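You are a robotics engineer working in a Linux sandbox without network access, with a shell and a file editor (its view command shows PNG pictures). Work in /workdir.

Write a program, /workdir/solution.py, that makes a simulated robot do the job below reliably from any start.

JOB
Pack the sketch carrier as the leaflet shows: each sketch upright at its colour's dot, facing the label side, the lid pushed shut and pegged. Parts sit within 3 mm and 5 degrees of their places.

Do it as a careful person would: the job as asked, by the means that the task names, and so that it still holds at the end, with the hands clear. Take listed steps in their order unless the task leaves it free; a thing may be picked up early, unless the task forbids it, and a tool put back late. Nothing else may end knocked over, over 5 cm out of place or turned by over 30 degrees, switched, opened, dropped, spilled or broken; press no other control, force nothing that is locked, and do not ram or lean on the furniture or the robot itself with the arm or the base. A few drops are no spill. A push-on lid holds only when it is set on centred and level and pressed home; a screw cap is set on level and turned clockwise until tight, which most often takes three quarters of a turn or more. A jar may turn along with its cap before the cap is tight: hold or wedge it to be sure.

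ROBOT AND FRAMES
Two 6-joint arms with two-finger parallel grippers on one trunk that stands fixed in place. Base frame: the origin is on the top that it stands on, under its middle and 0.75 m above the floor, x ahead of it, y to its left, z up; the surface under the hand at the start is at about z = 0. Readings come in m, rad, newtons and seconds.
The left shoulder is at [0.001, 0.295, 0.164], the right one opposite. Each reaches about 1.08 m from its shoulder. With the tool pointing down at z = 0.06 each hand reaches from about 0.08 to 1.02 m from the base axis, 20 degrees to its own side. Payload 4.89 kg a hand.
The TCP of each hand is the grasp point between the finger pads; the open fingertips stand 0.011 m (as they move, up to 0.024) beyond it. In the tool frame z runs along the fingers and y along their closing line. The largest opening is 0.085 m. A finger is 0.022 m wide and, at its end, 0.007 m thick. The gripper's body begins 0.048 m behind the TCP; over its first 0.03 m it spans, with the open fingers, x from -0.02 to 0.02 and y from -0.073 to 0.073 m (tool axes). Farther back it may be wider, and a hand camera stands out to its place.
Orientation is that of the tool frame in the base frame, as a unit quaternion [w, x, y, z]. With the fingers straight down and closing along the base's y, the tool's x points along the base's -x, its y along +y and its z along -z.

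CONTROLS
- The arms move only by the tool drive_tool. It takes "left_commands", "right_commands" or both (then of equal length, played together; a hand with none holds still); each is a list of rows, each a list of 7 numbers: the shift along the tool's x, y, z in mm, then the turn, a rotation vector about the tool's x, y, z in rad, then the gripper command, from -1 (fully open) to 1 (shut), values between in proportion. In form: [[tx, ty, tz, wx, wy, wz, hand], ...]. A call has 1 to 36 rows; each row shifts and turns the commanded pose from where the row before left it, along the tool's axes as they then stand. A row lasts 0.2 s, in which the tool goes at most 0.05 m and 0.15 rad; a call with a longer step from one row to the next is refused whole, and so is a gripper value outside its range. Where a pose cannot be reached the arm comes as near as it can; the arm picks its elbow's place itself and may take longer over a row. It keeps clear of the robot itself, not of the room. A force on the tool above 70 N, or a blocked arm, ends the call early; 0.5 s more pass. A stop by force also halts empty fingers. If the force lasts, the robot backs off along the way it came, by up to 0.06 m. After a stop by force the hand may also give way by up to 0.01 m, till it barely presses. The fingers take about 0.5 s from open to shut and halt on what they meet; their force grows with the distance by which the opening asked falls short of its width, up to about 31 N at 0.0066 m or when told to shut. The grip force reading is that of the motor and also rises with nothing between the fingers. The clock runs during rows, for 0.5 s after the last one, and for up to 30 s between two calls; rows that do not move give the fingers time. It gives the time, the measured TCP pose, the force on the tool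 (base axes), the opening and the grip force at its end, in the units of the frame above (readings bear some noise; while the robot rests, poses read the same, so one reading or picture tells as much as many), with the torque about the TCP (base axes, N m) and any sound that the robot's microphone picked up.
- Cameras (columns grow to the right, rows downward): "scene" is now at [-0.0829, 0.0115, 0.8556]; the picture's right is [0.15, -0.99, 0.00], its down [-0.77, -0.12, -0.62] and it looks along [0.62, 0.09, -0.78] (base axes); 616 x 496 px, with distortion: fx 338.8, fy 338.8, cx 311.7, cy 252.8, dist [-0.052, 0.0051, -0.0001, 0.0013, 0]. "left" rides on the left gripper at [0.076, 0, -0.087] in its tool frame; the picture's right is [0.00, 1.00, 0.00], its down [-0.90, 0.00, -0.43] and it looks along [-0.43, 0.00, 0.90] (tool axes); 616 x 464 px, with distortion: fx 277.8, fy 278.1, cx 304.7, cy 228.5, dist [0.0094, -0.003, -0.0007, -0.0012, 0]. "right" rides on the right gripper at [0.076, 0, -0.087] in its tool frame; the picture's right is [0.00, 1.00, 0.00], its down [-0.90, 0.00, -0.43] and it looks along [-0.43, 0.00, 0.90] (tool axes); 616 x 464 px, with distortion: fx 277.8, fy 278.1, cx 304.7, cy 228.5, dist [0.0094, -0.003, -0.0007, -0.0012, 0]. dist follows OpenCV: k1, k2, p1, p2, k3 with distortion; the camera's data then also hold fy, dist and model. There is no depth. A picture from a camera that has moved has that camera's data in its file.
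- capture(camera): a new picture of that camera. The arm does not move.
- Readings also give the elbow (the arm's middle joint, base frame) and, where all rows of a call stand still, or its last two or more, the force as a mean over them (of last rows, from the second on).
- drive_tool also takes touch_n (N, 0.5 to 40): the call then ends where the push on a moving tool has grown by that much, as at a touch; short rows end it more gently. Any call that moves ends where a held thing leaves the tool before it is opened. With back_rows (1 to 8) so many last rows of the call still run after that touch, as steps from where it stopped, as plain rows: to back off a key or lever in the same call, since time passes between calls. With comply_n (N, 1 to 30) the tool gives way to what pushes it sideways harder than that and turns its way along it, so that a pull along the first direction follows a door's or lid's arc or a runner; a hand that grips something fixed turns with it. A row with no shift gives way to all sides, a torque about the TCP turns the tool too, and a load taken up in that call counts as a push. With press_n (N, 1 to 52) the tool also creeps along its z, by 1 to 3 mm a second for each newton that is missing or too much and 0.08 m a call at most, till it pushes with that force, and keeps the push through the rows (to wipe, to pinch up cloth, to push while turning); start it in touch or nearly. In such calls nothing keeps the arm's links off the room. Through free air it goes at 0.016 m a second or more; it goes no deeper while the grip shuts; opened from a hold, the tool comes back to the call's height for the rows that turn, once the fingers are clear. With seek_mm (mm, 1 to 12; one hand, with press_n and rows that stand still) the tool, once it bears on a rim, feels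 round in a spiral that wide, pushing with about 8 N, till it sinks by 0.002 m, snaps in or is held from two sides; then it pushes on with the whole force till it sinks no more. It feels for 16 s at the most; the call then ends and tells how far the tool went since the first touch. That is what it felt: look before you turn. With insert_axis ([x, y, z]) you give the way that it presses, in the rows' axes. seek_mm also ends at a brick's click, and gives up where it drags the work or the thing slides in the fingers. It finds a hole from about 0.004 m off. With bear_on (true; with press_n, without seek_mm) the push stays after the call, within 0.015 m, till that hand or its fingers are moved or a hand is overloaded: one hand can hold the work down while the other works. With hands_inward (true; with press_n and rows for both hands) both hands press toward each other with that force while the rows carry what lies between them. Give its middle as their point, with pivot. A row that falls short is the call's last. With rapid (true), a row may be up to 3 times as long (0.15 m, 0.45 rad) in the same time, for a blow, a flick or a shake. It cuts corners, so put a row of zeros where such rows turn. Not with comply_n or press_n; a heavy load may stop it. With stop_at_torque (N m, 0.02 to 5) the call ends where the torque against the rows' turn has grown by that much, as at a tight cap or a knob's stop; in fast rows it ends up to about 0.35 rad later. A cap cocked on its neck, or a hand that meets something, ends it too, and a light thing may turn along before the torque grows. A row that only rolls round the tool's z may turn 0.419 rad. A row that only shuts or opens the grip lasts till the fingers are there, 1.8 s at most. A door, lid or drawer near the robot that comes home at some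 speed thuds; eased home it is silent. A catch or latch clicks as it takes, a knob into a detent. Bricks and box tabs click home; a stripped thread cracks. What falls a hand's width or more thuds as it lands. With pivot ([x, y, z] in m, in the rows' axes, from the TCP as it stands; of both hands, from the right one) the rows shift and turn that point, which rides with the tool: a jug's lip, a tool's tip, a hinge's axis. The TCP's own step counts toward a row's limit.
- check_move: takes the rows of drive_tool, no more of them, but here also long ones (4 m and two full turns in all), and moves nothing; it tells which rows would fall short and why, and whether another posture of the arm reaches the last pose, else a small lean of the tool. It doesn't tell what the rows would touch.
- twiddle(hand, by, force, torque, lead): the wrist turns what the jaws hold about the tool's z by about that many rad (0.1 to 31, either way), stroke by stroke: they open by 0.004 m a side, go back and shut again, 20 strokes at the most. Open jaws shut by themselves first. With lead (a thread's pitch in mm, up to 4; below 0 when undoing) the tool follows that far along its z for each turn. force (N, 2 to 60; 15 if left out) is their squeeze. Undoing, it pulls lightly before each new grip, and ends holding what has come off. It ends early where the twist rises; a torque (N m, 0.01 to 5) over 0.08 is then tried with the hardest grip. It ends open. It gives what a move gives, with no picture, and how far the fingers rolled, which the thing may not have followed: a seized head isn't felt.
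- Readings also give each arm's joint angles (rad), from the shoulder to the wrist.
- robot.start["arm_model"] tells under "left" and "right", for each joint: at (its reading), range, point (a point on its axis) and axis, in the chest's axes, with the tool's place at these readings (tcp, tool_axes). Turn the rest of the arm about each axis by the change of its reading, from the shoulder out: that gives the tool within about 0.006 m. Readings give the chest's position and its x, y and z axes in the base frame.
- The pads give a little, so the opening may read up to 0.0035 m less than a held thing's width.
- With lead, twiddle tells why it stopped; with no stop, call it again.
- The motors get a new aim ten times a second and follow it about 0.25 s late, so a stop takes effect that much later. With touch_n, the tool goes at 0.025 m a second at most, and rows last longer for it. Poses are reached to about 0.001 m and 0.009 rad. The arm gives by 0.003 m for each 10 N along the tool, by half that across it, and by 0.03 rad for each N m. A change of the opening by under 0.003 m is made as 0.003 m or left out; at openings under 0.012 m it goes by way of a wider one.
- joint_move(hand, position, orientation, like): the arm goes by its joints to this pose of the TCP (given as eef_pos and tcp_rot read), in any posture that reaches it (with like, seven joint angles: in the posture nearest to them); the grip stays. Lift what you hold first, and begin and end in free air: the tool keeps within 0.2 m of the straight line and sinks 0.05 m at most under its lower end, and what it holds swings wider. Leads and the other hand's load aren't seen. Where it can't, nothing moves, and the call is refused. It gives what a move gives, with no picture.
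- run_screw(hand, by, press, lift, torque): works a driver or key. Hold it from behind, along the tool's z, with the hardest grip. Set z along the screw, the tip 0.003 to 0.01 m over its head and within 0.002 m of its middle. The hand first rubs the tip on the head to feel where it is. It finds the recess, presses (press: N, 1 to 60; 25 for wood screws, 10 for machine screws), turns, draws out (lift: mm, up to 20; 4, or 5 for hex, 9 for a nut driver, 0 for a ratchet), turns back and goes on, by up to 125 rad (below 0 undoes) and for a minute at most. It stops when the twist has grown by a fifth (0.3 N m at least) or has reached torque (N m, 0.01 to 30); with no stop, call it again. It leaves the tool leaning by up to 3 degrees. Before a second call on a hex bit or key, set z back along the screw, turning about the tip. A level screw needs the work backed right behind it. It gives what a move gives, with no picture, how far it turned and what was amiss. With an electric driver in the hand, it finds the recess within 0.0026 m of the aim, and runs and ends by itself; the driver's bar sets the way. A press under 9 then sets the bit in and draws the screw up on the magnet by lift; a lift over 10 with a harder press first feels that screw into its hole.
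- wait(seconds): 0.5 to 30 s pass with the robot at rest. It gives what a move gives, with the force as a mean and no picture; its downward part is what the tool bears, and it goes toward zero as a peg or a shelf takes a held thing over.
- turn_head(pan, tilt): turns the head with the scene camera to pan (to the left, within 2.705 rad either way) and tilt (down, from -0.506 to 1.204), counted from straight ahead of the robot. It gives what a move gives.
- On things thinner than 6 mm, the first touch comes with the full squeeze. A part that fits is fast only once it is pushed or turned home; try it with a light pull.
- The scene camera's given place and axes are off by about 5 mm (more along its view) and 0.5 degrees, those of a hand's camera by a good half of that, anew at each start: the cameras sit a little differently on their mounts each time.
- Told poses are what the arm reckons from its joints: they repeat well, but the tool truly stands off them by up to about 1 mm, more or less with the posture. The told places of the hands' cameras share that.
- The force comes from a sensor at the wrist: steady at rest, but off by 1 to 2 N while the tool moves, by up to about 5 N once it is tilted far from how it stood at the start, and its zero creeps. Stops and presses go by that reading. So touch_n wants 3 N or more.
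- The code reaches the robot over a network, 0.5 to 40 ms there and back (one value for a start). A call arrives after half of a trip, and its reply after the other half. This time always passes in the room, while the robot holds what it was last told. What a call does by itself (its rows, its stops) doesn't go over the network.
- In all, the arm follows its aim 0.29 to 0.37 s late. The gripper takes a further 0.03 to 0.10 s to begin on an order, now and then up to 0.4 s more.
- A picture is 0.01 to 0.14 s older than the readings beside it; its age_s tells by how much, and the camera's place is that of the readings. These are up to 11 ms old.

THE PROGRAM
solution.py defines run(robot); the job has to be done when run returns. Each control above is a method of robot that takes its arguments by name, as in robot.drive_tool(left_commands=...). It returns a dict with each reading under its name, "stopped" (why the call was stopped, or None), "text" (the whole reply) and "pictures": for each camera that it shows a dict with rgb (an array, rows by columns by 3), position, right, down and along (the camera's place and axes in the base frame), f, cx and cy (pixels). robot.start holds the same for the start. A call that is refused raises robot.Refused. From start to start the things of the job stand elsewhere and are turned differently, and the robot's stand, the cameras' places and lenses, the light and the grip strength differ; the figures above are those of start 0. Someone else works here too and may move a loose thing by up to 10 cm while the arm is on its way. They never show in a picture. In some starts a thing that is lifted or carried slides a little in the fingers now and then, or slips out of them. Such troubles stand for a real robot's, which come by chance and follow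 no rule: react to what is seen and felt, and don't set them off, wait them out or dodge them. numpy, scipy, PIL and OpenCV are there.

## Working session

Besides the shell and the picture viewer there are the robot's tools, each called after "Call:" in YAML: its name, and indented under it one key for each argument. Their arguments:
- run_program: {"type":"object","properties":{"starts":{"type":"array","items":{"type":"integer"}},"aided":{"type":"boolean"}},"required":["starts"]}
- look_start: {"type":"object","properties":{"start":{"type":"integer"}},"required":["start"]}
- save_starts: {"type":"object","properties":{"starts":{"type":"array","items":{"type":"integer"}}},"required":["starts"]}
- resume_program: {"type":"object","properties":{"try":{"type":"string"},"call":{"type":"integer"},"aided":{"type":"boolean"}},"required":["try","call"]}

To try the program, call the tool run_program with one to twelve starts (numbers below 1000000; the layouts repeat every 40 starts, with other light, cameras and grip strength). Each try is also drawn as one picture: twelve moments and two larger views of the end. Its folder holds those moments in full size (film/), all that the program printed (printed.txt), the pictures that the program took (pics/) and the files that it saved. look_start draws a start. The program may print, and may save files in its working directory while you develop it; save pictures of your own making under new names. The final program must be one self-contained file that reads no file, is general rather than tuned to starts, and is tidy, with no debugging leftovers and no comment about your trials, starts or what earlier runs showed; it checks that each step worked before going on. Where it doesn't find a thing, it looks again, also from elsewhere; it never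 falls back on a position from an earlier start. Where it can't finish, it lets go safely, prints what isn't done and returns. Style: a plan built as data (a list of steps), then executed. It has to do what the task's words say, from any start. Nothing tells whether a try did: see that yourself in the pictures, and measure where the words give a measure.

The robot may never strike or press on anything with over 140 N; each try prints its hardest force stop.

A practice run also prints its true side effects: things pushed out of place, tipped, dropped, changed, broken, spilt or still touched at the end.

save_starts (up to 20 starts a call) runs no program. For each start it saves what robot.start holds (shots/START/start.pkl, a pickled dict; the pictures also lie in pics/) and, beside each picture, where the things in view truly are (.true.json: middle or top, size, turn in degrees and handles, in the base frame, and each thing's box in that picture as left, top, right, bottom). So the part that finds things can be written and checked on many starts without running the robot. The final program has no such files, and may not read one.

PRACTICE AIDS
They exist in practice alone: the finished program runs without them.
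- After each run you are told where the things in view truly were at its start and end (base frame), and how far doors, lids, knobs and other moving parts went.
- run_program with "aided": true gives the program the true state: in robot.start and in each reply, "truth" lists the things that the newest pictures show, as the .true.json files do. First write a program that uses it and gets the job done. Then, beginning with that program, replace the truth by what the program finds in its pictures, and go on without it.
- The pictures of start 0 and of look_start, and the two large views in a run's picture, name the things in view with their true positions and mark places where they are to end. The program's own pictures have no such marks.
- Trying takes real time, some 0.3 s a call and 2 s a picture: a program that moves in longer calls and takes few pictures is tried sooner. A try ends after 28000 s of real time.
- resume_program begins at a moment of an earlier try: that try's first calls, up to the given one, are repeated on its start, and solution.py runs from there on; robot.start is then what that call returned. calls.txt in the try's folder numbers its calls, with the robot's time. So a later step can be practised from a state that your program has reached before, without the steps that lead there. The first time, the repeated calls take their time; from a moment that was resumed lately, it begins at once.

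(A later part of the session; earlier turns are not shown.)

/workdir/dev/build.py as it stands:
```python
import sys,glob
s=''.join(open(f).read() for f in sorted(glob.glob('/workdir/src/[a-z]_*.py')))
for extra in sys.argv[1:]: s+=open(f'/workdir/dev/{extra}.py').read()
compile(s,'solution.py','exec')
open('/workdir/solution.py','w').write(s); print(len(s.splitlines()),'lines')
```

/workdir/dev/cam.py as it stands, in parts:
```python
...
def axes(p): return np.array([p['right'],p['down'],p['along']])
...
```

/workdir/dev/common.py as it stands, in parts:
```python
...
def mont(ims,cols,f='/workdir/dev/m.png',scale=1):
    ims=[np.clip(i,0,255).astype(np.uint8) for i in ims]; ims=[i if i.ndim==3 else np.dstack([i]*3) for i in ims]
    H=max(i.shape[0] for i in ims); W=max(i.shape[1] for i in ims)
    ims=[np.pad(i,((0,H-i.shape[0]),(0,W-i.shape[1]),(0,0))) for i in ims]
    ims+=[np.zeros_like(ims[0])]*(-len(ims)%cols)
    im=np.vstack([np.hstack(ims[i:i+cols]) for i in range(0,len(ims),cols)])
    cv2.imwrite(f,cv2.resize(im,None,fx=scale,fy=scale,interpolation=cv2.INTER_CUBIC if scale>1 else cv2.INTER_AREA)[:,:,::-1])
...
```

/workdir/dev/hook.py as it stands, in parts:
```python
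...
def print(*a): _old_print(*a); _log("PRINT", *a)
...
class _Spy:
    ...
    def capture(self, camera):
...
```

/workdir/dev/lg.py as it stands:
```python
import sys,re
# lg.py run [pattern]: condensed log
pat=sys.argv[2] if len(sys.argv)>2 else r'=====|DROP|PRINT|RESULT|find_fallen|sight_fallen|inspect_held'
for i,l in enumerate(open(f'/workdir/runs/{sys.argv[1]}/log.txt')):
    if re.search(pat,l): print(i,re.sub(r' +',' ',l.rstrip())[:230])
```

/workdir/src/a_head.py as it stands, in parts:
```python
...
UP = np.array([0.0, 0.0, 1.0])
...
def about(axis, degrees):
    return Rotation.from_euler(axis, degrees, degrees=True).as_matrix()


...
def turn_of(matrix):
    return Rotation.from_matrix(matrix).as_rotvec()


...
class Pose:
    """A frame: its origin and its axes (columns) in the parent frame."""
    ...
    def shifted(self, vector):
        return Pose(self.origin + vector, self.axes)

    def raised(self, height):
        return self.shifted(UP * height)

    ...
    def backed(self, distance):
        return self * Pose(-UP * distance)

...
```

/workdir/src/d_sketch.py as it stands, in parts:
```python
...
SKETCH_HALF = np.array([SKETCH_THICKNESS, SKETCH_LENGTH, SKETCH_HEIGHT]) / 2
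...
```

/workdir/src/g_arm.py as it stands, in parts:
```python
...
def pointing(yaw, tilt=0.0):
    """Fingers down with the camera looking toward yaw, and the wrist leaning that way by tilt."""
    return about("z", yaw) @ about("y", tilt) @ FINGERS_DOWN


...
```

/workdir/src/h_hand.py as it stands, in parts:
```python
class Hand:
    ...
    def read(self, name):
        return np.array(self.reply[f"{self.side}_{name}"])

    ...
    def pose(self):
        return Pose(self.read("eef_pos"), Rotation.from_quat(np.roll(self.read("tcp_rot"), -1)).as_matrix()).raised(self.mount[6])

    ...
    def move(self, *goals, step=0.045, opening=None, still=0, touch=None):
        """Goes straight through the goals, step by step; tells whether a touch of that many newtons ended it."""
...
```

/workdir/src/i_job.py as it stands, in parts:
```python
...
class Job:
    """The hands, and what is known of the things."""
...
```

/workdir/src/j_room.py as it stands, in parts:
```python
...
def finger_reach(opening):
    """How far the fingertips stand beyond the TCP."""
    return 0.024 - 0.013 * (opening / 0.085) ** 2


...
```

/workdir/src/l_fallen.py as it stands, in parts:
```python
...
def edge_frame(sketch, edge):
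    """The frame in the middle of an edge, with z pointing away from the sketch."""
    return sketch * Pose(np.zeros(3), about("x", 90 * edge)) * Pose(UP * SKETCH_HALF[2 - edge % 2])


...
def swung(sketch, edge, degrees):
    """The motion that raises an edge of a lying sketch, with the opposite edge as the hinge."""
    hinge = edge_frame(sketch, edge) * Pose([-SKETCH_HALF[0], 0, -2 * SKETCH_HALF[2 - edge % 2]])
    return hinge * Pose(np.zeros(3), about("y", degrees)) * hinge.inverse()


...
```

```bash
cd /workdir; python3 dev/lg.py 023_start2 | cut -c1-170 | head -100
```

```text
0 ===== find the carrier
5 RESULT find the carrier True
6 ===== calibrate the left camera
21 RESULT calibrate the left camera True
22 ===== calibrate the right camera
38 RESULT calibrate the right camera True
39 ===== pack the pink sketch
51 DROP pink (7, 10)
52 PRINT pack the pink sketch: injected drop
102  find_fallen 0.78 [ 573.8 -159.4 24.4] y-1.1 t-74.9,-0.0 n[ 26. -0.5 -96.6] top[96.5 -1.8 26. ]
103  111.0 r take_fallen/new/sight_fallen [ 603.8 -159.5 210.5] e[ 0.5 -0. 0.1] r[-0.3 -0. -0.2] F[ 0.4 -0.5 0.8] gap14.7
104  PIC 32 right new/sight_fallen/look TRUTH
105  find_fallen 0.98 [ 574.4 -160.2 23.3] y-0.2 t-75.9,0.2 n[ 24.4 -0.1 -97. ] top[97. -1.9 24.4]
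106  118.7 r take_fallen/new/sight_fallen [ 553.2 -160.7 210.5] e[0.5 0.5 0.6] r[ 0. -0.3 -0.2] F[-0.3 -0.8 -0.1] gap14.7
107  PIC 33 right new/sight_fallen/look TRUTH
108  find_fallen 0.76 [ 574.2 -159.9 23.2] y-1.3 t-75.7,-0.0 n[ 24.7 -0.6 -96.9] top[96.9 -2. 24.7]
109  sight_fallen [ 574.3 -160. 23.2] y179.2 t75.8,-0.1
115  137.5 r take_fallen/new/inspect_held [495.9 115.1 208.5] e[ 0.6 -0.5 0.9] r[0.1 0.1 0.1] F[3.1 0.5 0.6] gap2.8
116  141.1 l take_fallen/new/inspect_held [400.8 228.9 357.2] e[ 0.5 -0.1 0.6] r[-0. 0. -0.] F[-0.1 0. 1.4] gap14.7
117  PIC 34 left new/inspect_held/look TRUTH pink [496. 189. 196.] y-90.0 t45; peg [ 599. -121. 18.] y95.0 t90
118  142.3 l take_fallen/new/inspect_held [401.1 328.8 417.5] e[ 0.4 -21. -12.8] r[-0.1 -0.1 0.1] F[-0.2 0. 0.5] gap14.7
119 PRINT pack the pink sketch: the left hand fell short
127 PRINT pack the pink sketch: the right hand cannot reach there
130 PRINT pack the pink sketch: the right hand cannot reach there
132 RESULT pack the pink sketch False
133 ===== pack the yellow sketch
137 PRINT pack the yellow sketch: the right hand cannot reach there
140 PRINT pack the yellow sketch: the right hand cannot reach there
143 PRINT pack the yellow sketch: the right hand cannot reach there
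146 PRINT pack the yellow sketch: the right hand cannot reach there
148 RESULT pack the yellow sketch False
149 ===== pack the blue sketch
161 DROP blue (5, 8)
162 PRINT pack the blue sketch: injected drop
194 RESULT pack the blue sketch True
195 ===== pack the green sketch
208 DROP green (9, 12)
209 PRINT pack the green sketch: injected drop
227  find_fallen 0.91 [450.1 246.2 10.7] y163.5 t89.6,-0.1 n[ -0.6 0.2 100. ] top[-99.9 -5.2 -0.6]
228  256.0 l take_fallen/new/sight_fallen [449.4 192. 190.5] e[-0.4 -0.8 0.3] r[ 0.2 -0.3 0. ] F[0.4 0. 0.9] gap14.7
229  PIC 51 left new/sight_fallen/look TRUTH
230  find_fallen 0.94 [450.7 246.8 11.8] y95.1 t89.7,-0.3 n[ -0. 0.5 100. ] top[-99.9 -5.2 -0. ]
231  262.9 l take_fallen/new/sight_fallen [554.7 247.1 168.1] e[ 0.2 -0.6 0.4] r[-0.1 -0. -0.2] F[0. 0.1 0.5] gap14.7
232  PIC 52 left new/sight_fallen/look TRUTH
233  find_fallen 0.91 [451.2 246.1 12.2] y133.3 t89.9,-0.1 n[ -0.1 0.1 100. ] top[-99.9 -5.3 -0.1]
234  sight_fallen [451. 246.5 12. ] y102.7 t89.8,-0.2
240 PRINT pack the green sketch: it slipped out of the right hand
258  find_fallen 0.90 [449.9 245.9 11. ] y-172.0 t89.2,0.1 n[ -1.4 -0.2 100. ] top[-99.9 -4.6 -1.4]
259  310.8 l take_fallen/new/sight_fallen [449.3 192.5 191. ] e[-0.6 0.1 0.3] r[-0.2 -0.1 -0.3] F[-0.2 0.3 0.7] gap14.7
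260  PIC 58 left new/sight_fallen/look TRUTH
261  find_fallen 0.94 [450.1 246.6 11.9] y76.4 t89.5,-0.5 n[ 0.2 0.9 100. ] top[-99.9 -4.8 0.3]
262  317.8 l take_fallen/new/sight_fallen [554.4 247.5 168.1] e[ 0.1 -0.2 -0.4] r[-0.1 0.1 -0.1] F[ 0. -0.1 0.4] gap14.7
263  PIC 59 left new/sight_fallen/look TRUTH
264  find_fallen 0.91 [450.6 245.9 11.9] y112.9 t89.8,-0.2 n[ -0.1 0.3 100. ] top[-99.9 -4.9 -0.1]
265  sight_fallen [450.4 246.3 11.9] y85.8 t89.7,-0.3
271 PRINT pack the green sketch: it slipped out of the right hand
289  find_fallen 0.89 [448.7 245.6 10.5] y-5.8 t89.0,0.1 n[ 1.7 -0.2 100. ] top[-99.9 -4.1 1.7]
290  366.0 l take_fallen/new/sight_fallen [448.1 192.3 190.6] e[ 0. -0.6 -0.2] r[ 0. -0. 0.] F[ 0.3 -0.2 0.8] gap14.7
291  PIC 65 left new/sight_fallen/look TRUTH
292  find_fallen 0.93 [449. 246.4 11.8] y95.5 t89.4,-0.6 n[ -0.1 1. 100. ] top[-99.9 -4.6 -0.1]
293  372.7 l take_fallen/new/sight_fallen [553. 247.5 168.1] e[ 0.4 -0.2 0.6] r[ 0.1 -0.1 -0.1] F[ 0.4 -0.8 0.5] gap14.7
294  PIC 66 left new/sight_fallen/look TRUTH
295  find_fallen 0.90 [449.6 245.7 11.9] y139.6 t89.9,-0.1 n[ -0.1 0.1 100. ] top[-99.9 -4.6 -0.1]
296  sight_fallen [449.3 246.1 11.8] y101.4 t89.7,-0.3
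304 PRINT pack the green sketch: stopped in row 33 (left hand): the force on the tool passed its limit at 70 N (the readings are from after the stop); the commanded pose 
307 RESULT pack the green sketch False
308 ===== pack the orange sketch
320 DROP orange (7, 10)
321 PRINT pack the orange sketch: injected drop
340  find_fallen 0.93 [ 537.1 -180.3 31.2] y13.7 t86.1,-0.9 n[ 6.6 1.6 99.8] top[-99.8 -1.7 6.6]
341  456.6 r take_fallen/new/sight_fallen [ 537.6 -228.3 213.5] e[ 0.2 -0.5 -0.2] r[-0.2 -0.3 -0.2] F[ 0.9 -0.3 0.5] gap14.7
342  PIC 75 right new/sight_fallen/look TRUTH
343  find_fallen 0.94 [ 537. -180.3 31.8] y7.9 t86.7,-0.4 n[ 5.7 0.8 99.8] top[-99.8 -1.6 5.8]
344  467.8 r take_fallen/new/sight_fallen [ 542. -180.7 220.2] e[-0.2 -0.3 0.1] r[ 0. -0. 0.1] F[ 0.9 0.1 -0.4] gap14.7
345  PIC 76 right new/sight_fallen/look TRUTH
346  find_fallen 0.94 [ 537.3 -180.2 31.4] y1.3 t87.6,-0.0 n[ 4.2 0.1 99.9] top[-99.9 -1.5 4.2]
347  sight_fallen [ 537.1 -180.2 31.6] y5.2 t87.1,-0.2
353  486.8 r take_fallen/new/inspect_held [495.9 123.6 241.2] e[ 0.3 0.2 -0.3] r[ 0.1 0.1 -0.3] F[2.9 0.5 1.3] gap2.8
354  490.4 l take_fallen/new/inspect_held [400.9 230.1 356. ] e[ 0.3 -0. -0.3] r[ 0.2 -0. 0.1] F[0.4 0.4 1. ] gap14.7
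355  PIC 77 left new/inspect_held/look TRUTH orange [496. 191. 197.] y90.0 t44; peg [ 598. -124. 18.] y93.0 t90
356  491.6 l take_fallen/new/inspect_held [401. 330.1 415.9] e[ 0.1 -22.2 -12.7] r[ 0.1 -0. 0. ] F[-0.5 0.7 1.4] gap14.7
357 PRINT pack the orange sketch: the left hand fell short
381  find_fallen 0.33 [ 416.3 -189.7 52.1] y-73.5 t47.0,-39.3 n[ 19.3 -65.4 73.2] top[ 96.7 0.2 -25.3]
385  find_fallen 0.74 [ 535.3 -172.5 29.8] y-89.1 t81.7,8.3 n[ 0.2 -14.4 99. ] top[-99.9 -5.1 -0.5]
386  538.6 r take_fallen/new/sight_fallen [ 534.2 -131.5 213.8] e[ 0.2 -0.8 0.7] r[-0.1 -0. -0.1] F[ 1. -0.1 0.2] gap16.1
387  PIC 84 right new/sight_fallen/look TRUTH
388  find_fallen 0.94 [ 535.3 -176. 31.4] y8.5 t86.1,-0.4 n[ 6.8 1. 99.8] top[-99.6 -5.1 6.8]
389  544.0 r take_fallen/new/sight_fallen [ 541.2 -176.4 219.7] e[-0.1 -0.1 -0.6] r[-0. 0. -0.2] F[ 1.4 0. -0.4] gap16.1
390  PIC 85 right new/sight_fallen/look TRUTH
391  find_fallen 0.95 [ 535. -175.9 31.3] y7.9 t86.9,-0.3 n[ 5.4 0.7 99.9] top[-99.7 -4.9 5.4]
392  sight_fallen [ 535.1 -175.9 31.3] y8.2 t86.5,-0.3
398  562.4 r take_fallen/new/inspect_held [495.8 122.2 241.2] e[ 1.3 0.1 -0.2] r[ 0.2 -0.3 0.1] F[2.7 0.6 0.5] gap2.8
399  566.0 l take_fallen/new/inspect_held [401.7 228.7 356.2] e[-0.4 0. 0.1] r[ 0. 0.1 -0.1] F[-0.2 -0.1 1.2] gap14.7
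400  PIC 86 left new/inspect_held/look TRUTH pink [ 568. -161. 21.] y90.0 t79; orange [497. 189. 197.] y90.0 t45; peg [ 608. -124. 19.] y89.0 t90
401  567.2 l take_fallen/new/inspect_held [401.5 328.7 416.2] e[ 0.2 -20.9 -12.8] r[ 0. -0. 0.1] F[ 0.6 -0.1 0.5] gap14.7
402 PRINT pack the orange sketch: the left hand fell short
426  find_fallen 0.92 [ 533.2 -172. 32.6] y20.4 t83.8,-1.7 n[10. 3.7 99.4] top[-99.2 -7.7 10.3]
427  608.2 r take_fallen/new/sight_fallen [ 491.7 -188. 215.8] e[-0.3 0.3 -0.1] r[-0.2 -0.1 -0. ] F[ 0.7 -0.2 0.1] gap14.0
428  PIC 92 right new/sight_fallen/look TRUTH
429  find_fallen 0.95 [ 533.3 -171.5 30.8] y15.5 t83.6,-1.2 n[10.7 3. 99.4] top[-99.1 -7.8 10.9]
```

View /workdir/runs/023_start2/film.png

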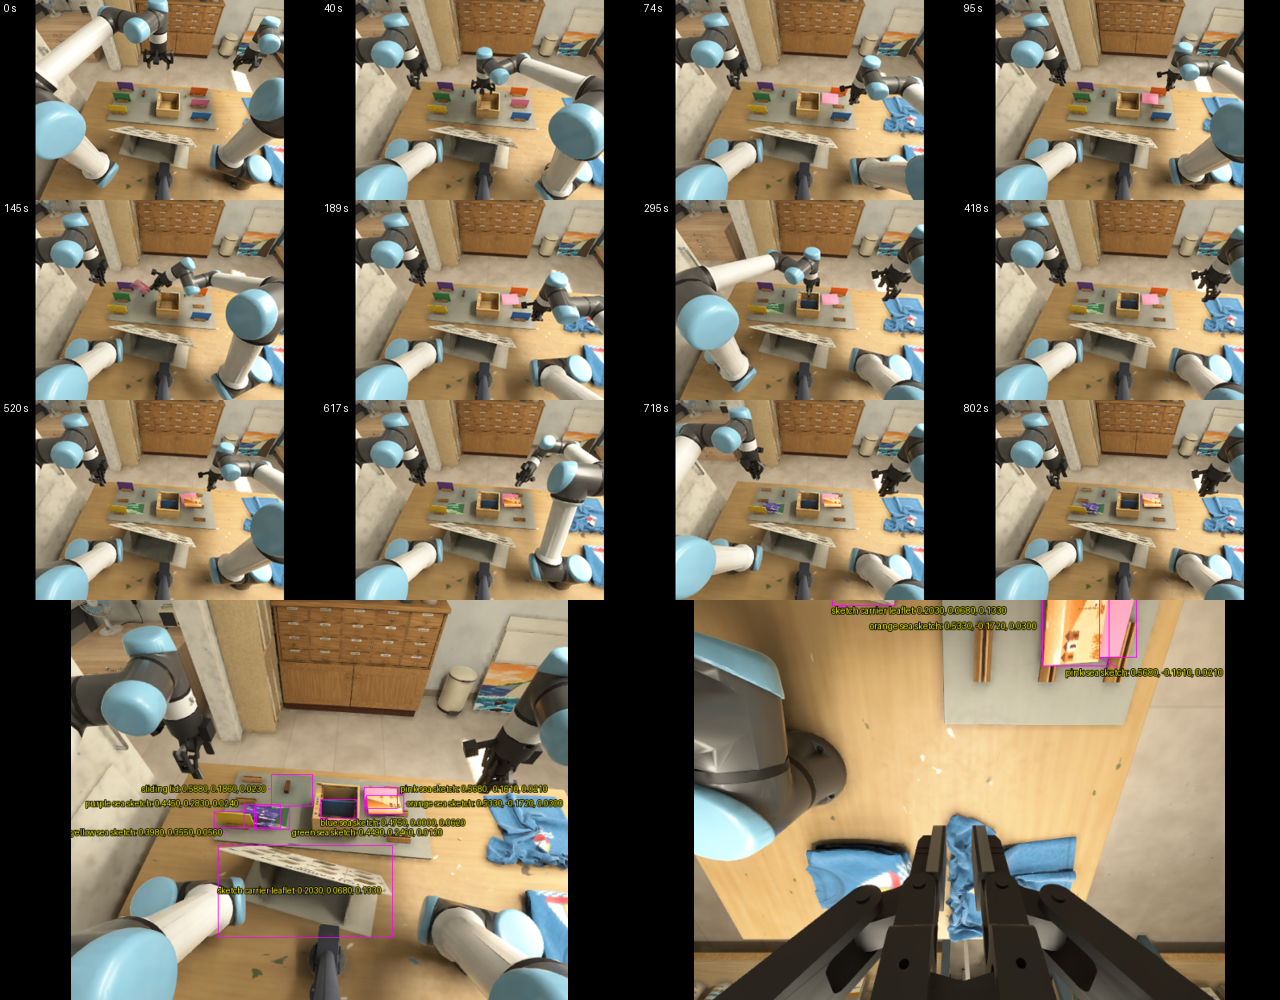

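```bash
cd /workdir; cat > dev/ll.sh <<'E'
#!/bin/bash
# ll.sh run from to ...
r=$1; shift
while [ $# -gt 0 ]; do sed -n "$(($1+1)),$(($2+1))p" /workdir/runs/$r/log.txt | sed -E 's/ +/ /g; s/take_fallen\///; s/new\///; s/\[ /[/g; s/ \]/]/g' | cut -c1-${W:-200}; echo --; shift 2; done
E
chmod +x dev/ll.sh; dev/ll.sh 023_start2 110 114 120 131 235 243 297 304; grep -n "" runs/023_start2/calls.txt | sed -n 1,3p
```

```text
 124.5 r pinch_raised_edge/pinch_and_lift [647.7 -116.6 91.7] e[0.3 -0.4 -0.8] r[-0.1 0.1 -0.3] F[1.2 0.2 -1.4] gap22.8 
 125.3 r pinch_raised_edge/pinch_and_lift/reach_for [634.9 -116.3 70.2] e[0.1 -0.5 0.4] r[-0.1 -0.1 -0.3] F[0.6 0. -1.8] gap22.8 
 127.1 r pinch_raised_edge/pinch_and_lift/reach_for [622.1 -116. 48.7] e[0.2 -0.3 0.2] r[-0.1 -0.1 -0.3] F[1.1 -0.4 -1.5] gap22.8 
 128.7 r pinch_raised_edge/pinch_and_lift [622.1 -116. 48.7] e[0.4 -0.1 1.6] r[-0.1 0.5 0.3] F[1. -0.3 1.6] gap10.3 
 131.4 r pinch_raised_edge/pinch_and_lift/lift [622.1 -116. 300.] e[-0.3 -1. -0.2] r[0. -0.1 0.3] F[1.8 0. -2.] gap2.8 
--
 145.5 l clear_hands/clear/park [360. 340. 380.] e[-0.4 0.3 0.2] r[-0. 0.2 0.2] F[-0.1 -0.2 0.7] gap14.7 
 151.7 r carry_out/clear_hands/clear [622.1 -116. 83.7] e[0.6 -0.1 1.] r[0.2 0.5 0.] F[2. -0.5 1.4] gap4.8 
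 155.0 r carry_out/clear_hands/clear [622.1 -116. 46.7] e[0.7 -0. 4.1] r[0.2 0.3 0.] F[1.3 0. 2.4] gap6.4 TOUCH 
 156.6 r clear_hands/clear/release [622.8 -116. 50.8] e[-0.8 -0.2 -1.] r[-0.1 -0.4 -0.1] F[1.3 -0.5 -1.5] gap16.1 
 158.0 r clear_hands/clear/release [643.5 -116.6 85.] e[-1.7 0.4 -0.6] r[-0.1 -0.4 -0.1] F[0.9 -0.5 -2.] gap16.1 
 158.0 r clear_hands/clear/park [360. -340. 380.] e[281.8 223.8 -295.6] r[47.3 -0.8 172.5] F[0.9 -0.5 -2.] gap16.1 
 158.0 r pack_sketch/use/park [360. -340. 380.] e[281.8 223.8 -295.6] r[47.3 -0.8 172.5] F[0.9 -0.5 -2.] gap16.1 
PRINT pack the pink sketch: the right hand cannot reach there
 158.0 r clear_hands/clear/park [360. -340. 380.] e[281.8 223.8 -295.6] r[47.3 -0.8 172.5] F[0.9 -0.5 -2.] gap16.1 
 158.0 r pack_sketch/use/park [360. -340. 380.] e[281.8 223.8 -295.6] r[47.3 -0.8 172.5] F[0.9 -0.5 -2.] gap16.1 
PRINT pack the pink sketch: the right hand cannot reach there
 158.0 r clear_hands/clear/park [360. -340. 380.] e[281.8 223.8 -295.6] r[47.3 -0.8 172.5] F[0.9 -0.5 -2.] gap16.1 
--
 270.9 l tilt_and_pinch/use/park [360. 340. 380.] e[0.3 0.4 -0.1] r[0. 0. 0.2] F[0.2 -0.1 0.8] gap14.7 
 278.3 r take_sketch/tilt_and_pinch [456.7 226.8 74.6] e[0.5 0.2 0.1] r[-0.1 0.2 -0.3] F[1. 0. 0.3] gap85.1 
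 279.5 r take_sketch/tilt_and_pinch [456.7 226.8 36.6] e[0.2 -0.1 -0.2] r[-0.1 0.2 -0.3] F[1. -0.5 0.] gap85.1 
 281.8 r take_sketch/tilt_and_pinch [456.7 226.8 9.6] e[-0.2 -0.1 15.2] r[-0. -0.1 0.1] F[0.7 -0.2 0.7] gap85.1 TOUCH 
 283.6 r take_sketch/tilt_and_pinch [456.7 226.8 23.8] e[0.2 -0.1 2.8] r[0.2 0.7 -0.2] F[1.1 0.6 2.2] gap79.1 stopped in row 4 (right hand): the held thing left the tool; the commanded pose is now the
PRINT pack the green sketch: it slipped out of the right hand
 291.0 r clear_hands/clear/park [360. -340. 380.] e[-1.1 -1.1 -1.4] r[0.1 -0.2 -0.1] F[1.2 0.1 -0.1] gap78.9 
 294.6 l pack_sketch/sketch_is_packed/watch_carrier [456.2 7.1 210.] e[-2. -0.3 -0.1] r[0.2 0. -0.2] F[-0.5 -0.1 0.1] gap14.7 
 PIC 53 left sketch_is_packed/watch_carrier/look TRUTH yellow [400. 355. 56.] y90.0 t0; green [450. 246. 12.] y92.0 t90; orange [620. -220. 56.] y90.0 t0; purple [620. 355. 56.] y90.0 t0
--
 379.9 l tilt_and_pinch/use/park [360. 340. 380.] e[-0.2 -0.1 -1.3] r[-0.2 -0. 0.1] F[0. -0.4 0.5] gap14.7 
 387.3 r take_sketch/tilt_and_pinch [454.9 226.4 74.5] e[0.4 1.1 0.3] r[0.1 0.1 0.1] F[0.4 0.5 -0.1] gap85.1 
 388.5 r take_sketch/tilt_and_pinch [454.9 226.4 36.5] e[0.1 0.5 -0.1] r[0.1 0.1 0.] F[0.7 0. 0.2] gap85.1 
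 390.9 r take_sketch/tilt_and_pinch [454.9 226.4 9.5] e[0.5 0.3 15.] r[0.1 0.1 0.] F[1.4 0.4 1.6] gap85.1 TOUCH 
 392.3 r take_sketch/tilt_and_pinch [454.9 226.4 23.5] e[-0.6 0.4 2.6] r[-0.1 0.1 -0.2] F[0.6 -0.1 5.4] gap80.0 
 395.9 r take_sketch/tilt_and_pinch [444.7 226. 43.3] e[-0.8 -0. 0.6] r[0. 0.1 0.] F[0.2 -0.5 4.2] gap75.7 
 403.2 l tilt_and_pinch/pinch_and_lift [527.3 295.2 89.2] e[-0.7 0. 17.2] r[-0.2 0.6 0.1] F[1. -0.9 0.] gap17.9 stopped in row 33 (left hand): the force on the tool passed its limit at 70 N (the readi
PRINT pack the green sketch: stopped in row 33 (left hand): the force on the tool passed its limit at 70 N (the readings are from after the stop); the commanded pose is now the measured one
--
1:1 3.9 s drive_tool
2:2 5.6 s drive_tool
3:3 5.7 s capture
```

```bash
cd /workdir; grep -nE "^[0-9]+ (39[0-9]|40[0-9])\.[0-9] s" runs/023_start2/calls.txt; cat > dev/exp_peek.py <<'E'
def run(robot):
    print(robot.start.keys())
    for cam in ("scene", "left", "right"):
        cv2.imwrite(f"peek_{cam}.png", np.asarray(robot.capture(camera=cam)["pictures"][cam]["rgb"], np.uint8)[:, :, ::-1])
    print(robot.start["left_joint angles"], robot.start["right_joint angles"])
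    r = robot.check_move(left_commands=[[0, 0, -50, 0, 0, 0, 0], [0, 0, 0, 0, 0, 3, 0], [0, 0, -900, 0, 0, 0, 0]]); print({k: v for k, v in r.items() if k not in ("truth", "pictures")})
    r = robot.check_move(left_commands=[[0, 0, -50, 0, 0, 0, 0]]); print({k: v for k, v in r.items() if k not in ("truth", "pictures")})
E
python3 dev/build.py exp_peek
```

```text
194:194 390.9 s drive_tool
195:195 392.3 s drive_tool
196:196 395.9 s drive_tool
197:197 403.2 s drive_tool
1736 lines
```

Call:
resume_program:
  try: "023_start2"
  call: 197
  aided: true

```text
start 2: the program ran to its end; ended at 403 s after 5 calls; force stops 1, the hardest at 70 N; side effects: carrier squall is still touched; picture: runs/024_start2/film.png
truly, at the start (base frame, m): pink sea sketch middle [0.511, -0.22, 0.056], turned 90.0 degrees; yellow sea sketch middle [0.401, 0.355, 0.056], turned 90.0 degrees; blue sea sketch middle [0.401, -0.22, 0.056], turned 90.0 degrees; green sea sketch middle [0.511, 0.355, 0.056], turned 90.0 degrees; orange sea sketch middle [0.621, -0.22, 0.056], turned 90.0 degrees; purple sea sketch middle [0.621, 0.355, 0.056], turned 90.0 degrees; sliding lid middle [0.588, 0.186, 0.023], turned 90.0 degrees; locking peg middle [0.589, -0.125, 0.027], turned 112.0 degrees; sketch carrier middle [0.465, 0.006, 0.065], turned 90.0 degrees; sketch carrier work board middle [0.5, 0.05, 0.015], turned 90.0 degrees; sketch carrier leaflet middle [0.189, 0.066, 0.133], turned 84.0 degrees
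truly, at the end (base frame, m): yellow sea sketch middle [0.4, 0.355, 0.056], turned 89.0 degrees; blue sea sketch middle [0.475, 0.0, 0.062], turned 90.0 degrees; green sea sketch middle [0.449, 0.246, 0.012], turned 92.0 degrees; orange sea sketch middle [0.62, -0.22, 0.056], turned 90.0 degrees; purple sea sketch middle [0.621, 0.355, 0.056], turned 90.0 degrees; sliding lid middle [0.588, 0.186, 0.023], turned 90.0 degrees; sketch carrier work board middle [0.5, 0.05, 0.015], turned 90.0 degrees; sketch carrier middle [0.465, 0.006, 0.065], turned 90.0 degrees; sketch carrier leaflet middle [0.203, 0.068, 0.133], turned 80.0 degrees
dict_keys(['stopped', 'text', 'clock', 'left_eef_pos', 'left_tcp_rot', 'left_ft_force', 'left_wrist_torque', 'left_finger_gap', 'left_grasp_force', 'left_joint angles', 'left_elbow', 'right_eef_pos', 'right_tcp_rot', 'right_ft_force', 'right_wrist_torque', 'right_finger_gap', 'right_grasp_force', 'right_joint angles', 'right_elbow', "left joints allow a turn about the tool's z of", 'chest position', 'chest axes', 'head pan, tilt', 'stops so far', 'stopped in row 33 (left hand)', 'truth', 'pictures', 'arm_model'])
[-0.03, 0.593, 0.0, 1.452, 1.162, 1.55, 1.576] [0.963, 0.735, 0.0, 1.501, 2.499, 1.909, -0.693]
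{'stopped': None, 'text': 'left hand would fall short: row 3 (row 3: the arm would meet the other arm; short by 0.764 m and 0.0 rad; no clear posture reaches the last pose from here)', 'left hand would fall short': 'row 3 (row 3: the arm would meet the other arm; short by 0.764 m and 0.0 rad; no clear posture reaches the last pose from here)'}
{'stopped': None, 'text': 'every row is in reach', 'every row is in reach': ''}
```

```bash
cd /workdir/dev; python3 -c "
from common import *
mont([cv2.imread(f'/workdir/runs/024_start2/peek_{c}.png')[:,:,::-1] for c in ('scene','left','right')],3,scale=0.9)"
```

```text
(no output)
```

View /workdir/dev/m.png

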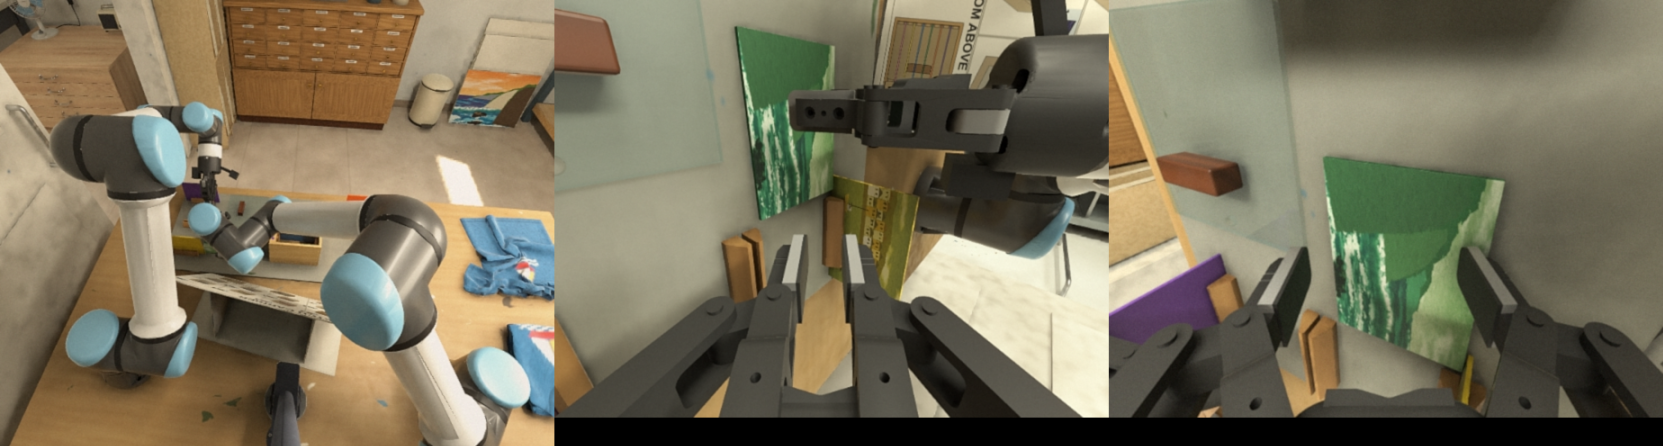

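```bash
cd /workdir; cat > dev/exp_tilt.py <<'E'
def _tr(robot, name, cam):
    for t in robot.capture(camera=cam)["truth"]:
        if name in t["name"]: return t
def _mv(h, *g, **k):
    try: return h.move(*g, **k)
    except Trouble as e: print("    !", str(e)[:60])
def run(robot):
    np.set_printoptions(suppress=True, precision=1)
    robot.start["pictures"] = {c: robot.capture(camera=c)["pictures"][c] for c in ("left", "right")}
    job = Job(robot); h = job.right
    t = _tr(robot, "green", "right")
    for tilt, force, drag, o1, o2 in [(2, 10, 0, 0.079, 0.079), (2, 10, 0.012, 0.079, 0.079), (2, 10, 0.012, 0.079, 0.073), (3, 10, 0.012, 0.079, 0.079), (1, 10, 0.012, 0.079, 0.079), (2, 4, 0.012, 0.079, 0.079), (2, 18, 0.012, 0.079, 0.079), (2,10,0.012,0.085,0.085)]:
        sk = Pose([*t["centre"][:2], 0.0125], about("z", t["yaw"] - 90) @ about("y", -90))
        edge = 2
        frame = edge_frame(sk, edge) * Pose([SKETCH_HALF[0], 0, -0.0405], about("y", 90 - tilt))
        press = min((frame * Pose(UP * finger_reach(0.085), pointing(yaw)) for yaw in (90, -90)), key=lambda p: np.linalg.norm(turn_of(p.axes.T @ h.aim.axes)))
        out = edge_frame(sk, edge).axes[:, 2]
        _mv(h, press.raised(0.03), opening=0.085, still=2); _mv(h, press.raised(0.008), step=0.015)
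        _mv(h, press.raised(-0.015), step=0.002, touch=5)
        z0 = h.pose.origin[2] - press.origin[2]; felt = Pose(UP * z0); low = press.raised(-0.0003 * force)
        _mv(h, felt * low, opening=o1, still=3); f1 = h.read("ft_force"); g1 = h.gap
        _mv(h, *(felt * swung(sk, edge, a) * low.shifted(-out * drag * (a + 5) / 30) if False else (felt * swung(sk, edge, a) * low).shifted(-out * drag * (a + 5) / 30) for a in range(0, 26, 5)), step=0.006, opening=o2)
        t = _tr(robot, "green", "right"); f2 = h.read("ft_force")
        robot.wait(seconds=8); t2 = _tr(robot, "green", "right")
        print((tilt, force, drag, o1, o2), f"z0 {z0*1000:.1f} F{f1} gap {g1*1000:.1f} -> F{f2} gap {h.gap*1000:.1f} tilt {t['tilt']} {t2['tilt']} {t['centre']}")
        _mv(h, felt * press.shifted(-out * drag), step=0.01)
        _mv(h, h.aim.raised(0.003), opening=0.085, still=2)
        t = _tr(robot, "green", "right")
        p = Pose([t["centre"][0], h.aim.origin[1], h.aim.origin[2]], h.aim.axes @ about("x", 0))
        # drag it back with both tips on the face
        _mv(h, h.aim.raised(0.015)); p = Pose([*t["centre"][:2], 0.05], pointing(90 if h.aim.axes[1, 0] < 0 else -90)); _mv(h, p, opening=0.04, still=2)
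        _mv(h, p.raised(-0.03), step=0.003, touch=4); _mv(h, h.aim.shifted([0.452 - t["centre"][0], 0, -0.001]), step=0.005); _mv(h, h.aim.raised(0.02))
        t = _tr(robot, "green", "right")
E
python3 dev/build.py exp_tilt; sed -n 188,194p runs/023_start2/calls.txt
```

```text
1762 lines
188 366.0 s capture
189 372.7 s drive_tool
190 372.7 s capture
191 379.9 s drive_tool
192 387.3 s drive_tool
193 388.5 s drive_tool
194 390.9 s drive_tool
```

Call:
resume_program:
  try: "023_start2"
  call: 192
  aided: true

```text
start 2: the program ran to its end; ended at 606 s after 139 calls; force stops 0; side effects: none; picture: runs/025_start2/film.png
truly, at the start (base frame, m): pink sea sketch middle [0.511, -0.22, 0.056], turned 90.0 degrees; yellow sea sketch middle [0.401, 0.355, 0.056], turned 90.0 degrees; blue sea sketch middle [0.401, -0.22, 0.056], turned 90.0 degrees; green sea sketch middle [0.511, 0.355, 0.056], turned 90.0 degrees; orange sea sketch middle [0.621, -0.22, 0.056], turned 90.0 degrees; purple sea sketch middle [0.621, 0.355, 0.056], turned 90.0 degrees; sliding lid middle [0.588, 0.186, 0.023], turned 90.0 degrees; locking peg middle [0.589, -0.125, 0.027], turned 112.0 degrees; sketch carrier middle [0.465, 0.006, 0.065], turned 90.0 degrees; sketch carrier work board middle [0.5, 0.05, 0.015], turned 90.0 degrees; sketch carrier leaflet middle [0.189, 0.066, 0.133], turned 84.0 degrees
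truly, at the end (base frame, m): pink sea sketch middle [0.566, -0.16, 0.022], turned 98.0 degrees; yellow sea sketch middle [0.4, 0.355, 0.056], turned 89.0 degrees; blue sea sketch middle [0.475, 0.0, 0.062], turned 90.0 degrees; green sea sketch middle [0.444, 0.24, 0.012], turned 82.0 degrees; purple sea sketch middle [0.62, 0.355, 0.056], turned 90.0 degrees; sliding lid middle [0.588, 0.187, 0.023], turned 90.0 degrees; sketch carrier work board middle [0.5, 0.05, 0.015], turned 90.0 degrees; sketch carrier middle [0.465, 0.006, 0.065], turned 90.0 degrees; sketch carrier leaflet middle [0.197, 0.068, 0.133], turned 82.0 degrees
(2, 10, 0, 0.079, 0.079) z0 -2.1 F[0.9 0.3 9.3] gap 81.7 -> F[0.1 0.  4.2] gap 80.0 tilt 90 90 [0.448, 0.245, 0.012]
(2, 10, 0.012, 0.079, 0.079) z0 -2.1 F[ 1.9 -2.2 10.3] gap 81.2 -> F[ 1.5 -0.4  2.9] gap 79.6 tilt 90 90 [0.444, 0.242, 0.012]
    ! it slipped out of the right hand
    ! it slipped out of the right hand
(2, 10, 0.012, 0.079, 0.073) z0 -2.1 F[ 0.2 -0.5  2.3] gap 80.0 -> F[ 1.7 -0.3  3.1] gap 74.3 tilt 90 90 [0.443, 0.242, 0.012]
(3, 10, 0.012, 0.079, 0.079) z0 -1.5 F[ 2.5 -1.3  9.8] gap 81.2 -> F[ 0.8 -1.   3.1] gap 78.9 tilt 90 90 [0.442, 0.241, 0.012]
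(1, 10, 0.012, 0.079, 0.079) z0 -1.5 F[ 1.1 -1.7  7.6] gap 80.7 -> F[ 1.8 -0.9  3. ] gap 80.0 tilt 90 90 [0.442, 0.241, 0.012]
    ! it slipped out of the right hand
(2, 4, 0.012, 0.079, 0.079) z0 -2.2 F[ 0.2 -0.2  2.6] gap 80.0 -> F[ 0.5 -0.2  1.1] gap 79.1 tilt 90 90 [0.442, 0.24, 0.012]
(2, 18, 0.012, 0.079, 0.079) z0 -2.2 F[ 4.8 -0.6 15.3] gap 77.3 -> F[10.1 -4.3 13.9] gap 78.9 tilt 114 114 [0.437, 0.239, 0.03]
(2, 10, 0.012, 0.085, 0.085) z0 -2.2 F[ 0.7 -0.6  5.8] gap 85.6 -> F[ 0.6 -0.4  1.3] gap 85.1 tilt 90 90 [0.442, 0.239, 0.012]
```

```bash
cd /workdir; python3 - <<'E'
s=open('dev/exp_tilt.py').read()
i=s.index('    for tilt, force'); 
s=s[:i]+'''    for n, (tilt, force, push, drag, o1, o2) in enumerate([(2, 10, 0.006, 0.004, 0.079, 0.079), (2, 10, 0.006, 0.004, 0.075, 0.075), (2, 16, 0.006, 0.004, 0.075, 0.075), (2, 16, 0.006, 0, 0.072, 0.072), (2, 5, 0.006, 0.004, 0.072, 0.072), (2, 5, 0.006, 0.004, 0.085, 0.072), (2, 16, 0.006, 0.004, 0.079, 0.079), (2, 22, 0.006, 0.004, 0.075, 0.075), (2, 16, 0.006, 0.004, 0.085, 0.075), (2, 16, 0.006, 0.004, 0.085, 0.085)]):
        sk = Pose([*t["centre"][:2], 0.0125], about("z", t["yaw"] - 90) @ about("y", -90))
        edge = 2 if t["centre"][0] > 0.452 else 0
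        frame = edge_frame(sk, edge) * Pose([SKETCH_HALF[0], 0, -0.0395], about("y", 90 - tilt))
        press = min((frame * Pose(UP * finger_reach(0.085), pointing(yaw)) for yaw in (90, -90)), key=lambda p: np.linalg.norm(turn_of(p.axes.T @ h.aim.axes)))
        out = edge_frame(sk, edge).axes[:, 2]
        _mv(h, press.raised(0.03), opening=0.085, still=2); _mv(h, press.raised(0.008), step=0.015)
        _mv(h, press.raised(-0.015), step=0.002, touch=4)
        z0 = h.pose.origin[2] - press.origin[2]; felt = Pose(UP * z0 - out * push); low = press.raised(-0.0003 * force)
        _mv(h, felt * press, felt * low, step=0.003)
        _mv(h, felt * low, opening=o1, still=3); f1 = h.read("ft_force"); g1 = h.gap
        _mv(h, *((felt * swung(sk, edge, a) * low).shifted(-out * drag * a / 25) for a in range(5, 26, 5)), step=0.006, opening=o2)
        t = _tr(robot, "green", "right"); f2 = h.read("ft_force")
        robot.wait(seconds=8); t2 = _tr(robot, "green", "right")
        print(edge, (tilt, force, push, drag, o1, o2), f"z0 {z0*1000:.1f} F{f1} gap {g1*1000:.1f} -> F{f2} gap {h.gap*1000:.1f} tilt {t['tilt']} {t2['tilt']} {t['centre']}")
        _mv(h, h.aim.backed(0.02), opening=0.085, still=2)
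        _mv(h, press.raised(0.04))
        t = _tr(robot, "green", "right")
'''
open('dev/exp_tilt.py','w').write(s)
E
python3 dev/build.py exp_tilt
```

```text
1758 lines
```

Call:
resume_program:
  try: "023_start2"
  call: 192
  aided: true

```text
start 2: the program ran to its end; ended at 607 s after 123 calls; force stops 0; side effects: none; picture: runs/026_start2/film.png
truly, at the start (base frame, m): pink sea sketch middle [0.511, -0.22, 0.056], turned 90.0 degrees; yellow sea sketch middle [0.401, 0.355, 0.056], turned 90.0 degrees; blue sea sketch middle [0.401, -0.22, 0.056], turned 90.0 degrees; green sea sketch middle [0.511, 0.355, 0.056], turned 90.0 degrees; orange sea sketch middle [0.621, -0.22, 0.056], turned 90.0 degrees; purple sea sketch middle [0.621, 0.355, 0.056], turned 90.0 degrees; sliding lid middle [0.588, 0.186, 0.023], turned 90.0 degrees; locking peg middle [0.589, -0.125, 0.027], turned 112.0 degrees; sketch carrier middle [0.465, 0.006, 0.065], turned 90.0 degrees; sketch carrier work board middle [0.5, 0.05, 0.015], turned 90.0 degrees; sketch carrier leaflet middle [0.189, 0.066, 0.133], turned 84.0 degrees
truly, at the end (base frame, m): pink sea sketch middle [0.566, -0.16, 0.022], turned 98.0 degrees; yellow sea sketch middle [0.4, 0.355, 0.056], turned 89.0 degrees; blue sea sketch middle [0.475, 0.0, 0.062], turned 90.0 degrees; green sea sketch middle [0.456, 0.243, 0.012], turned 89.0 degrees; purple sea sketch middle [0.62, 0.355, 0.056], turned 90.0 degrees; sliding lid middle [0.588, 0.186, 0.023], turned 90.0 degrees; sketch carrier work board middle [0.5, 0.05, 0.015], turned 90.0 degrees; sketch carrier middle [0.465, 0.006, 0.065], turned 90.0 degrees; sketch carrier leaflet middle [0.197, 0.068, 0.133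], turned 82.0 degrees
    ! it slipped out of the right hand
0 (2, 10, 0.006, 0.004, 0.079, 0.079) z0 -2.0 F[ 1.  -0.1 -0.4] gap 78.9 -> F[0.3 0.5 1.5] gap 79.1 tilt 90 90 [0.459, 0.247, 0.012]
    ! it slipped out of the right hand
    ! it slipped out of the right hand
2 (2, 10, 0.006, 0.004, 0.075, 0.075) z0 -1.9 F[ 3.6 -0.5  7.2] gap 78.0 -> F[1.1 0.1 3.3] gap 76.4 tilt 90 90 [0.451, 0.247, 0.012]
    ! it slipped out of the right hand
0 (2, 16, 0.006, 0.004, 0.075, 0.075) z0 -1.9 F[1.1 0.  3.6] gap 75.9 -> F[ 0.6 -0.2  0.9] gap 76.8 tilt 90 90 [0.457, 0.248, 0.012]
    ! it slipped out of the right hand
2 (2, 16, 0.006, 0, 0.072, 0.072) z0 -1.9 F[ 0.4 -0.9  3.1] gap 72.5 -> F[ 1.5 -0.8  3.1] gap 73.1 tilt 90 90 [0.455, 0.248, 0.012]
    ! it slipped out of the right hand
0 (2, 5, 0.006, 0.004, 0.072, 0.072) z0 -2.1 F[ 1.4 -0.2  1.7] gap 72.5 -> F[1.  1.2 1.3] gap 72.9 tilt 90 90 [0.457, 0.246, 0.012]
2 (2, 5, 0.006, 0.004, 0.085, 0.072) z0 1.9 F[ 1.6 -0.1  0.9] gap 85.1 -> F[ 0.2 -0.9  0.8] gap 72.5 tilt 90 90 [0.461, 0.246, 0.012]
    ! it slipped out of the right hand
2 (2, 16, 0.006, 0.004, 0.079, 0.079) z0 -2.3 F[ 2.1 -0.4  2.9] gap 80.5 -> F[ 1.3 -1.2  2.6] gap 80.0 tilt 90 90 [0.451, 0.245, 0.012]
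    ! it slipped out of the right hand
0 (2, 22, 0.006, 0.004, 0.075, 0.075) z0 -1.9 F[ 0.7 -0.4  3.7] gap 75.9 -> F[ 0.3 -0.3  1.4] gap 77.3 tilt 90 90 [0.453, 0.245, 0.012]
    ! it slipped out of the right hand
2 (2, 16, 0.006, 0.004, 0.085, 0.075) z0 -2.0 F[2.3 0.1 9. ] gap 85.6 -> F[ 1.5 -0.6  3.4] gap 75.9 tilt 90 90 [0.455, 0.244, 0.012]
0 (2, 16, 0.006, 0.004, 0.085, 0.085) z0 -2.1 F[-1.3 -2.2 10.1] gap 85.6 -> F[ 0.4 -0.3  3.2] gap 85.6 tilt 67 67 [0.459, 0.243, 0.03]
```

```bash
cd /workdir; python3 - <<'E'
import re
s=open('dev/exp_tilt.py').read()
s=re.sub(r'enumerate\(\[\(2, 10.*\]\):','enumerate([v for v in [(2, 16, 0.006, 0.004, 0.085, 0.085), (2, 16, 0.006, 0.012, 0.085, 0.085), (2, 24, 0.006, 0.008, 0.085, 0.085), (2, 10, 0.006, 0.012, 0.085, 0.085), (2, 20, 0.006, 0.01, 0.075, 0.075), (3.5, 20, 0.006, 0.01, 0.085, 0.085), (1, 20, 0.006, 0.01, 0.085, 0.085)] for _ in range(2)]):',s)
s=s.replace('0, -0.0395]','0, 0.003 - o1 / 2]').replace('finger_reach(0.085)','finger_reach(o1)').replace('press.raised(0.03), opening=0.085','press.raised(0.03), opening=o1').replace('        _mv(h, felt * low, opening=o1, still=3); f1','        f1').replace('seconds=8','seconds=12').replace("0.452 else","0.457 else")
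open('dev/exp_tilt.py','w').write(s)
E
python3 dev/build.py exp_tilt
```

```text
1758 lines
```

Call:
resume_program:
  try: "023_start2"
  call: 192
  aided: true

```text
start 2: the program ran to its end; ended at 728 s after 157 calls; force stops 0; side effects: none; picture: runs/027_start2/film.png
truly, at the start (base frame, m): pink sea sketch middle [0.511, -0.22, 0.056], turned 90.0 degrees; yellow sea sketch middle [0.401, 0.355, 0.056], turned 90.0 degrees; blue sea sketch middle [0.401, -0.22, 0.056], turned 90.0 degrees; green sea sketch middle [0.511, 0.355, 0.056], turned 90.0 degrees; orange sea sketch middle [0.621, -0.22, 0.056], turned 90.0 degrees; purple sea sketch middle [0.621, 0.355, 0.056], turned 90.0 degrees; sliding lid middle [0.588, 0.186, 0.023], turned 90.0 degrees; locking peg middle [0.589, -0.125, 0.027], turned 112.0 degrees; sketch carrier middle [0.465, 0.006, 0.065], turned 90.0 degrees; sketch carrier work board middle [0.5, 0.05, 0.015], turned 90.0 degrees; sketch carrier leaflet middle [0.189, 0.066, 0.133], turned 84.0 degrees
truly, at the end (base frame, m): pink sea sketch middle [0.566, -0.16, 0.022], turned 98.0 degrees; yellow sea sketch middle [0.4, 0.355, 0.056], turned 90.0 degrees; blue sea sketch middle [0.475, 0.0, 0.062], turned 90.0 degrees; green sea sketch middle [0.459, 0.248, 0.012], turned 92.0 degrees; purple sea sketch middle [0.62, 0.355, 0.056], turned 90.0 degrees; sliding lid middle [0.588, 0.189, 0.023], turned 90.0 degrees; sketch carrier work board middle [0.5, 0.05, 0.015], turned 90.0 degrees; sketch carrier middle [0.465, 0.006, 0.065], turned 90.0 degrees; sketch carrier leaflet middle [0.197, 0.068, 0.133], turned 82.0 degrees
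0 (2, 16, 0.006, 0.004, 0.085, 0.085) z0 -1.7 F[-1.3 -2.   8.2] gap 85.6 -> F[-0.3 -0.3  3.7] gap 85.6 tilt 66 66 [0.46, 0.246, 0.03]
2 (2, 16, 0.006, 0.004, 0.085, 0.085) z0 -1.9 F[ 0.8 -2.7  9.6] gap 85.6 -> F[ 1.1 -1.4  5.7] gap 85.6 tilt 114 114 [0.449, 0.247, 0.03]
0 (2, 16, 0.006, 0.012, 0.085, 0.085) z0 -1.9 F[-1.8 -2.4 10.5] gap 85.6 -> F[-0.2  0.2  2.8] gap 85.6 tilt 66 66 [0.47, 0.248, 0.03]
2 (2, 16, 0.006, 0.012, 0.085, 0.085) z0 2.1 F[ 1.8 -1.9  7.9] gap 85.6 -> F[ 0.7 -0.2  1.4] gap 85.1 tilt 90 90 [0.468, 0.247, 0.012]
2 (2, 24, 0.006, 0.008, 0.085, 0.085) z0 2.0 F[ 4.5 -2.8 10.6] gap 86.0 -> F[ 0.5 -0.4  1.1] gap 85.1 tilt 90 90 [0.468, 0.248, 0.012]
2 (2, 24, 0.006, 0.008, 0.085, 0.085) z0 1.8 F[ 4.3 -3.3 10.9] gap 86.0 -> F[ 0.8 -0.3  1.3] gap 85.1 tilt 90 90 [0.467, 0.248, 0.012]
2 (2, 10, 0.006, 0.012, 0.085, 0.085) z0 1.8 F[2.9 0.8 4.8] gap 85.1 -> F[0.1 0.  1. ] gap 85.1 tilt 90 90 [0.464, 0.248, 0.012]
2 (2, 10, 0.006, 0.012, 0.085, 0.085) z0 1.7 F[ 3.6 -0.9  4.8] gap 85.1 -> F[ 0.6 -0.6  1. ] gap 85.1 tilt 90 90 [0.462, 0.248, 0.012]
2 (2, 20, 0.006, 0.01, 0.075, 0.075) z0 2.8 F[ 2.6 -2.4  8.8] gap 76.8 -> F[ 0.7 -0.5  1.2] gap 75.2 tilt 90 90 [0.46, 0.248, 0.012]
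2 (2, 20, 0.006, 0.01, 0.075, 0.075) z0 2.7 F[ 3.4 -2.2  8.9] gap 77.3 -> F[ 0.6 -0.2  1.6] gap 75.2 tilt 90 90 [0.458, 0.247, 0.012]
2 (3.5, 20, 0.006, 0.01, 0.085, 0.085) z0 3.3 F[ 2.4 -2.3  6.4] gap 86.0 -> F[ 0.7 -0.7  1.5] gap 85.1 tilt 90 90 [0.457, 0.247, 0.012]
0 (3.5, 20, 0.006, 0.01, 0.085, 0.085) z0 -0.5 F[-2.4 -2.  11.3] gap 85.6 -> F[0.  0.6 0.1] gap 85.1 tilt 90 90 [0.464, 0.248, 0.012]
2 (1, 20, 0.006, 0.01, 0.085, 0.085) z0 1.1 F[ 2.7 -1.1  7.9] gap 85.6 -> F[ 0.9 -0.9  1.9] gap 85.1 tilt 90 90 [0.464, 0.248, 0.012]
2 (1, 20, 0.006, 0.01, 0.085, 0.085) z0 1.3 F[ 0.8 -1.3  6. ] gap 85.6 -> F[ 0.9 -0.6  1.6] gap 85.1 tilt 90 90 [0.459, 0.248, 0.012]
```

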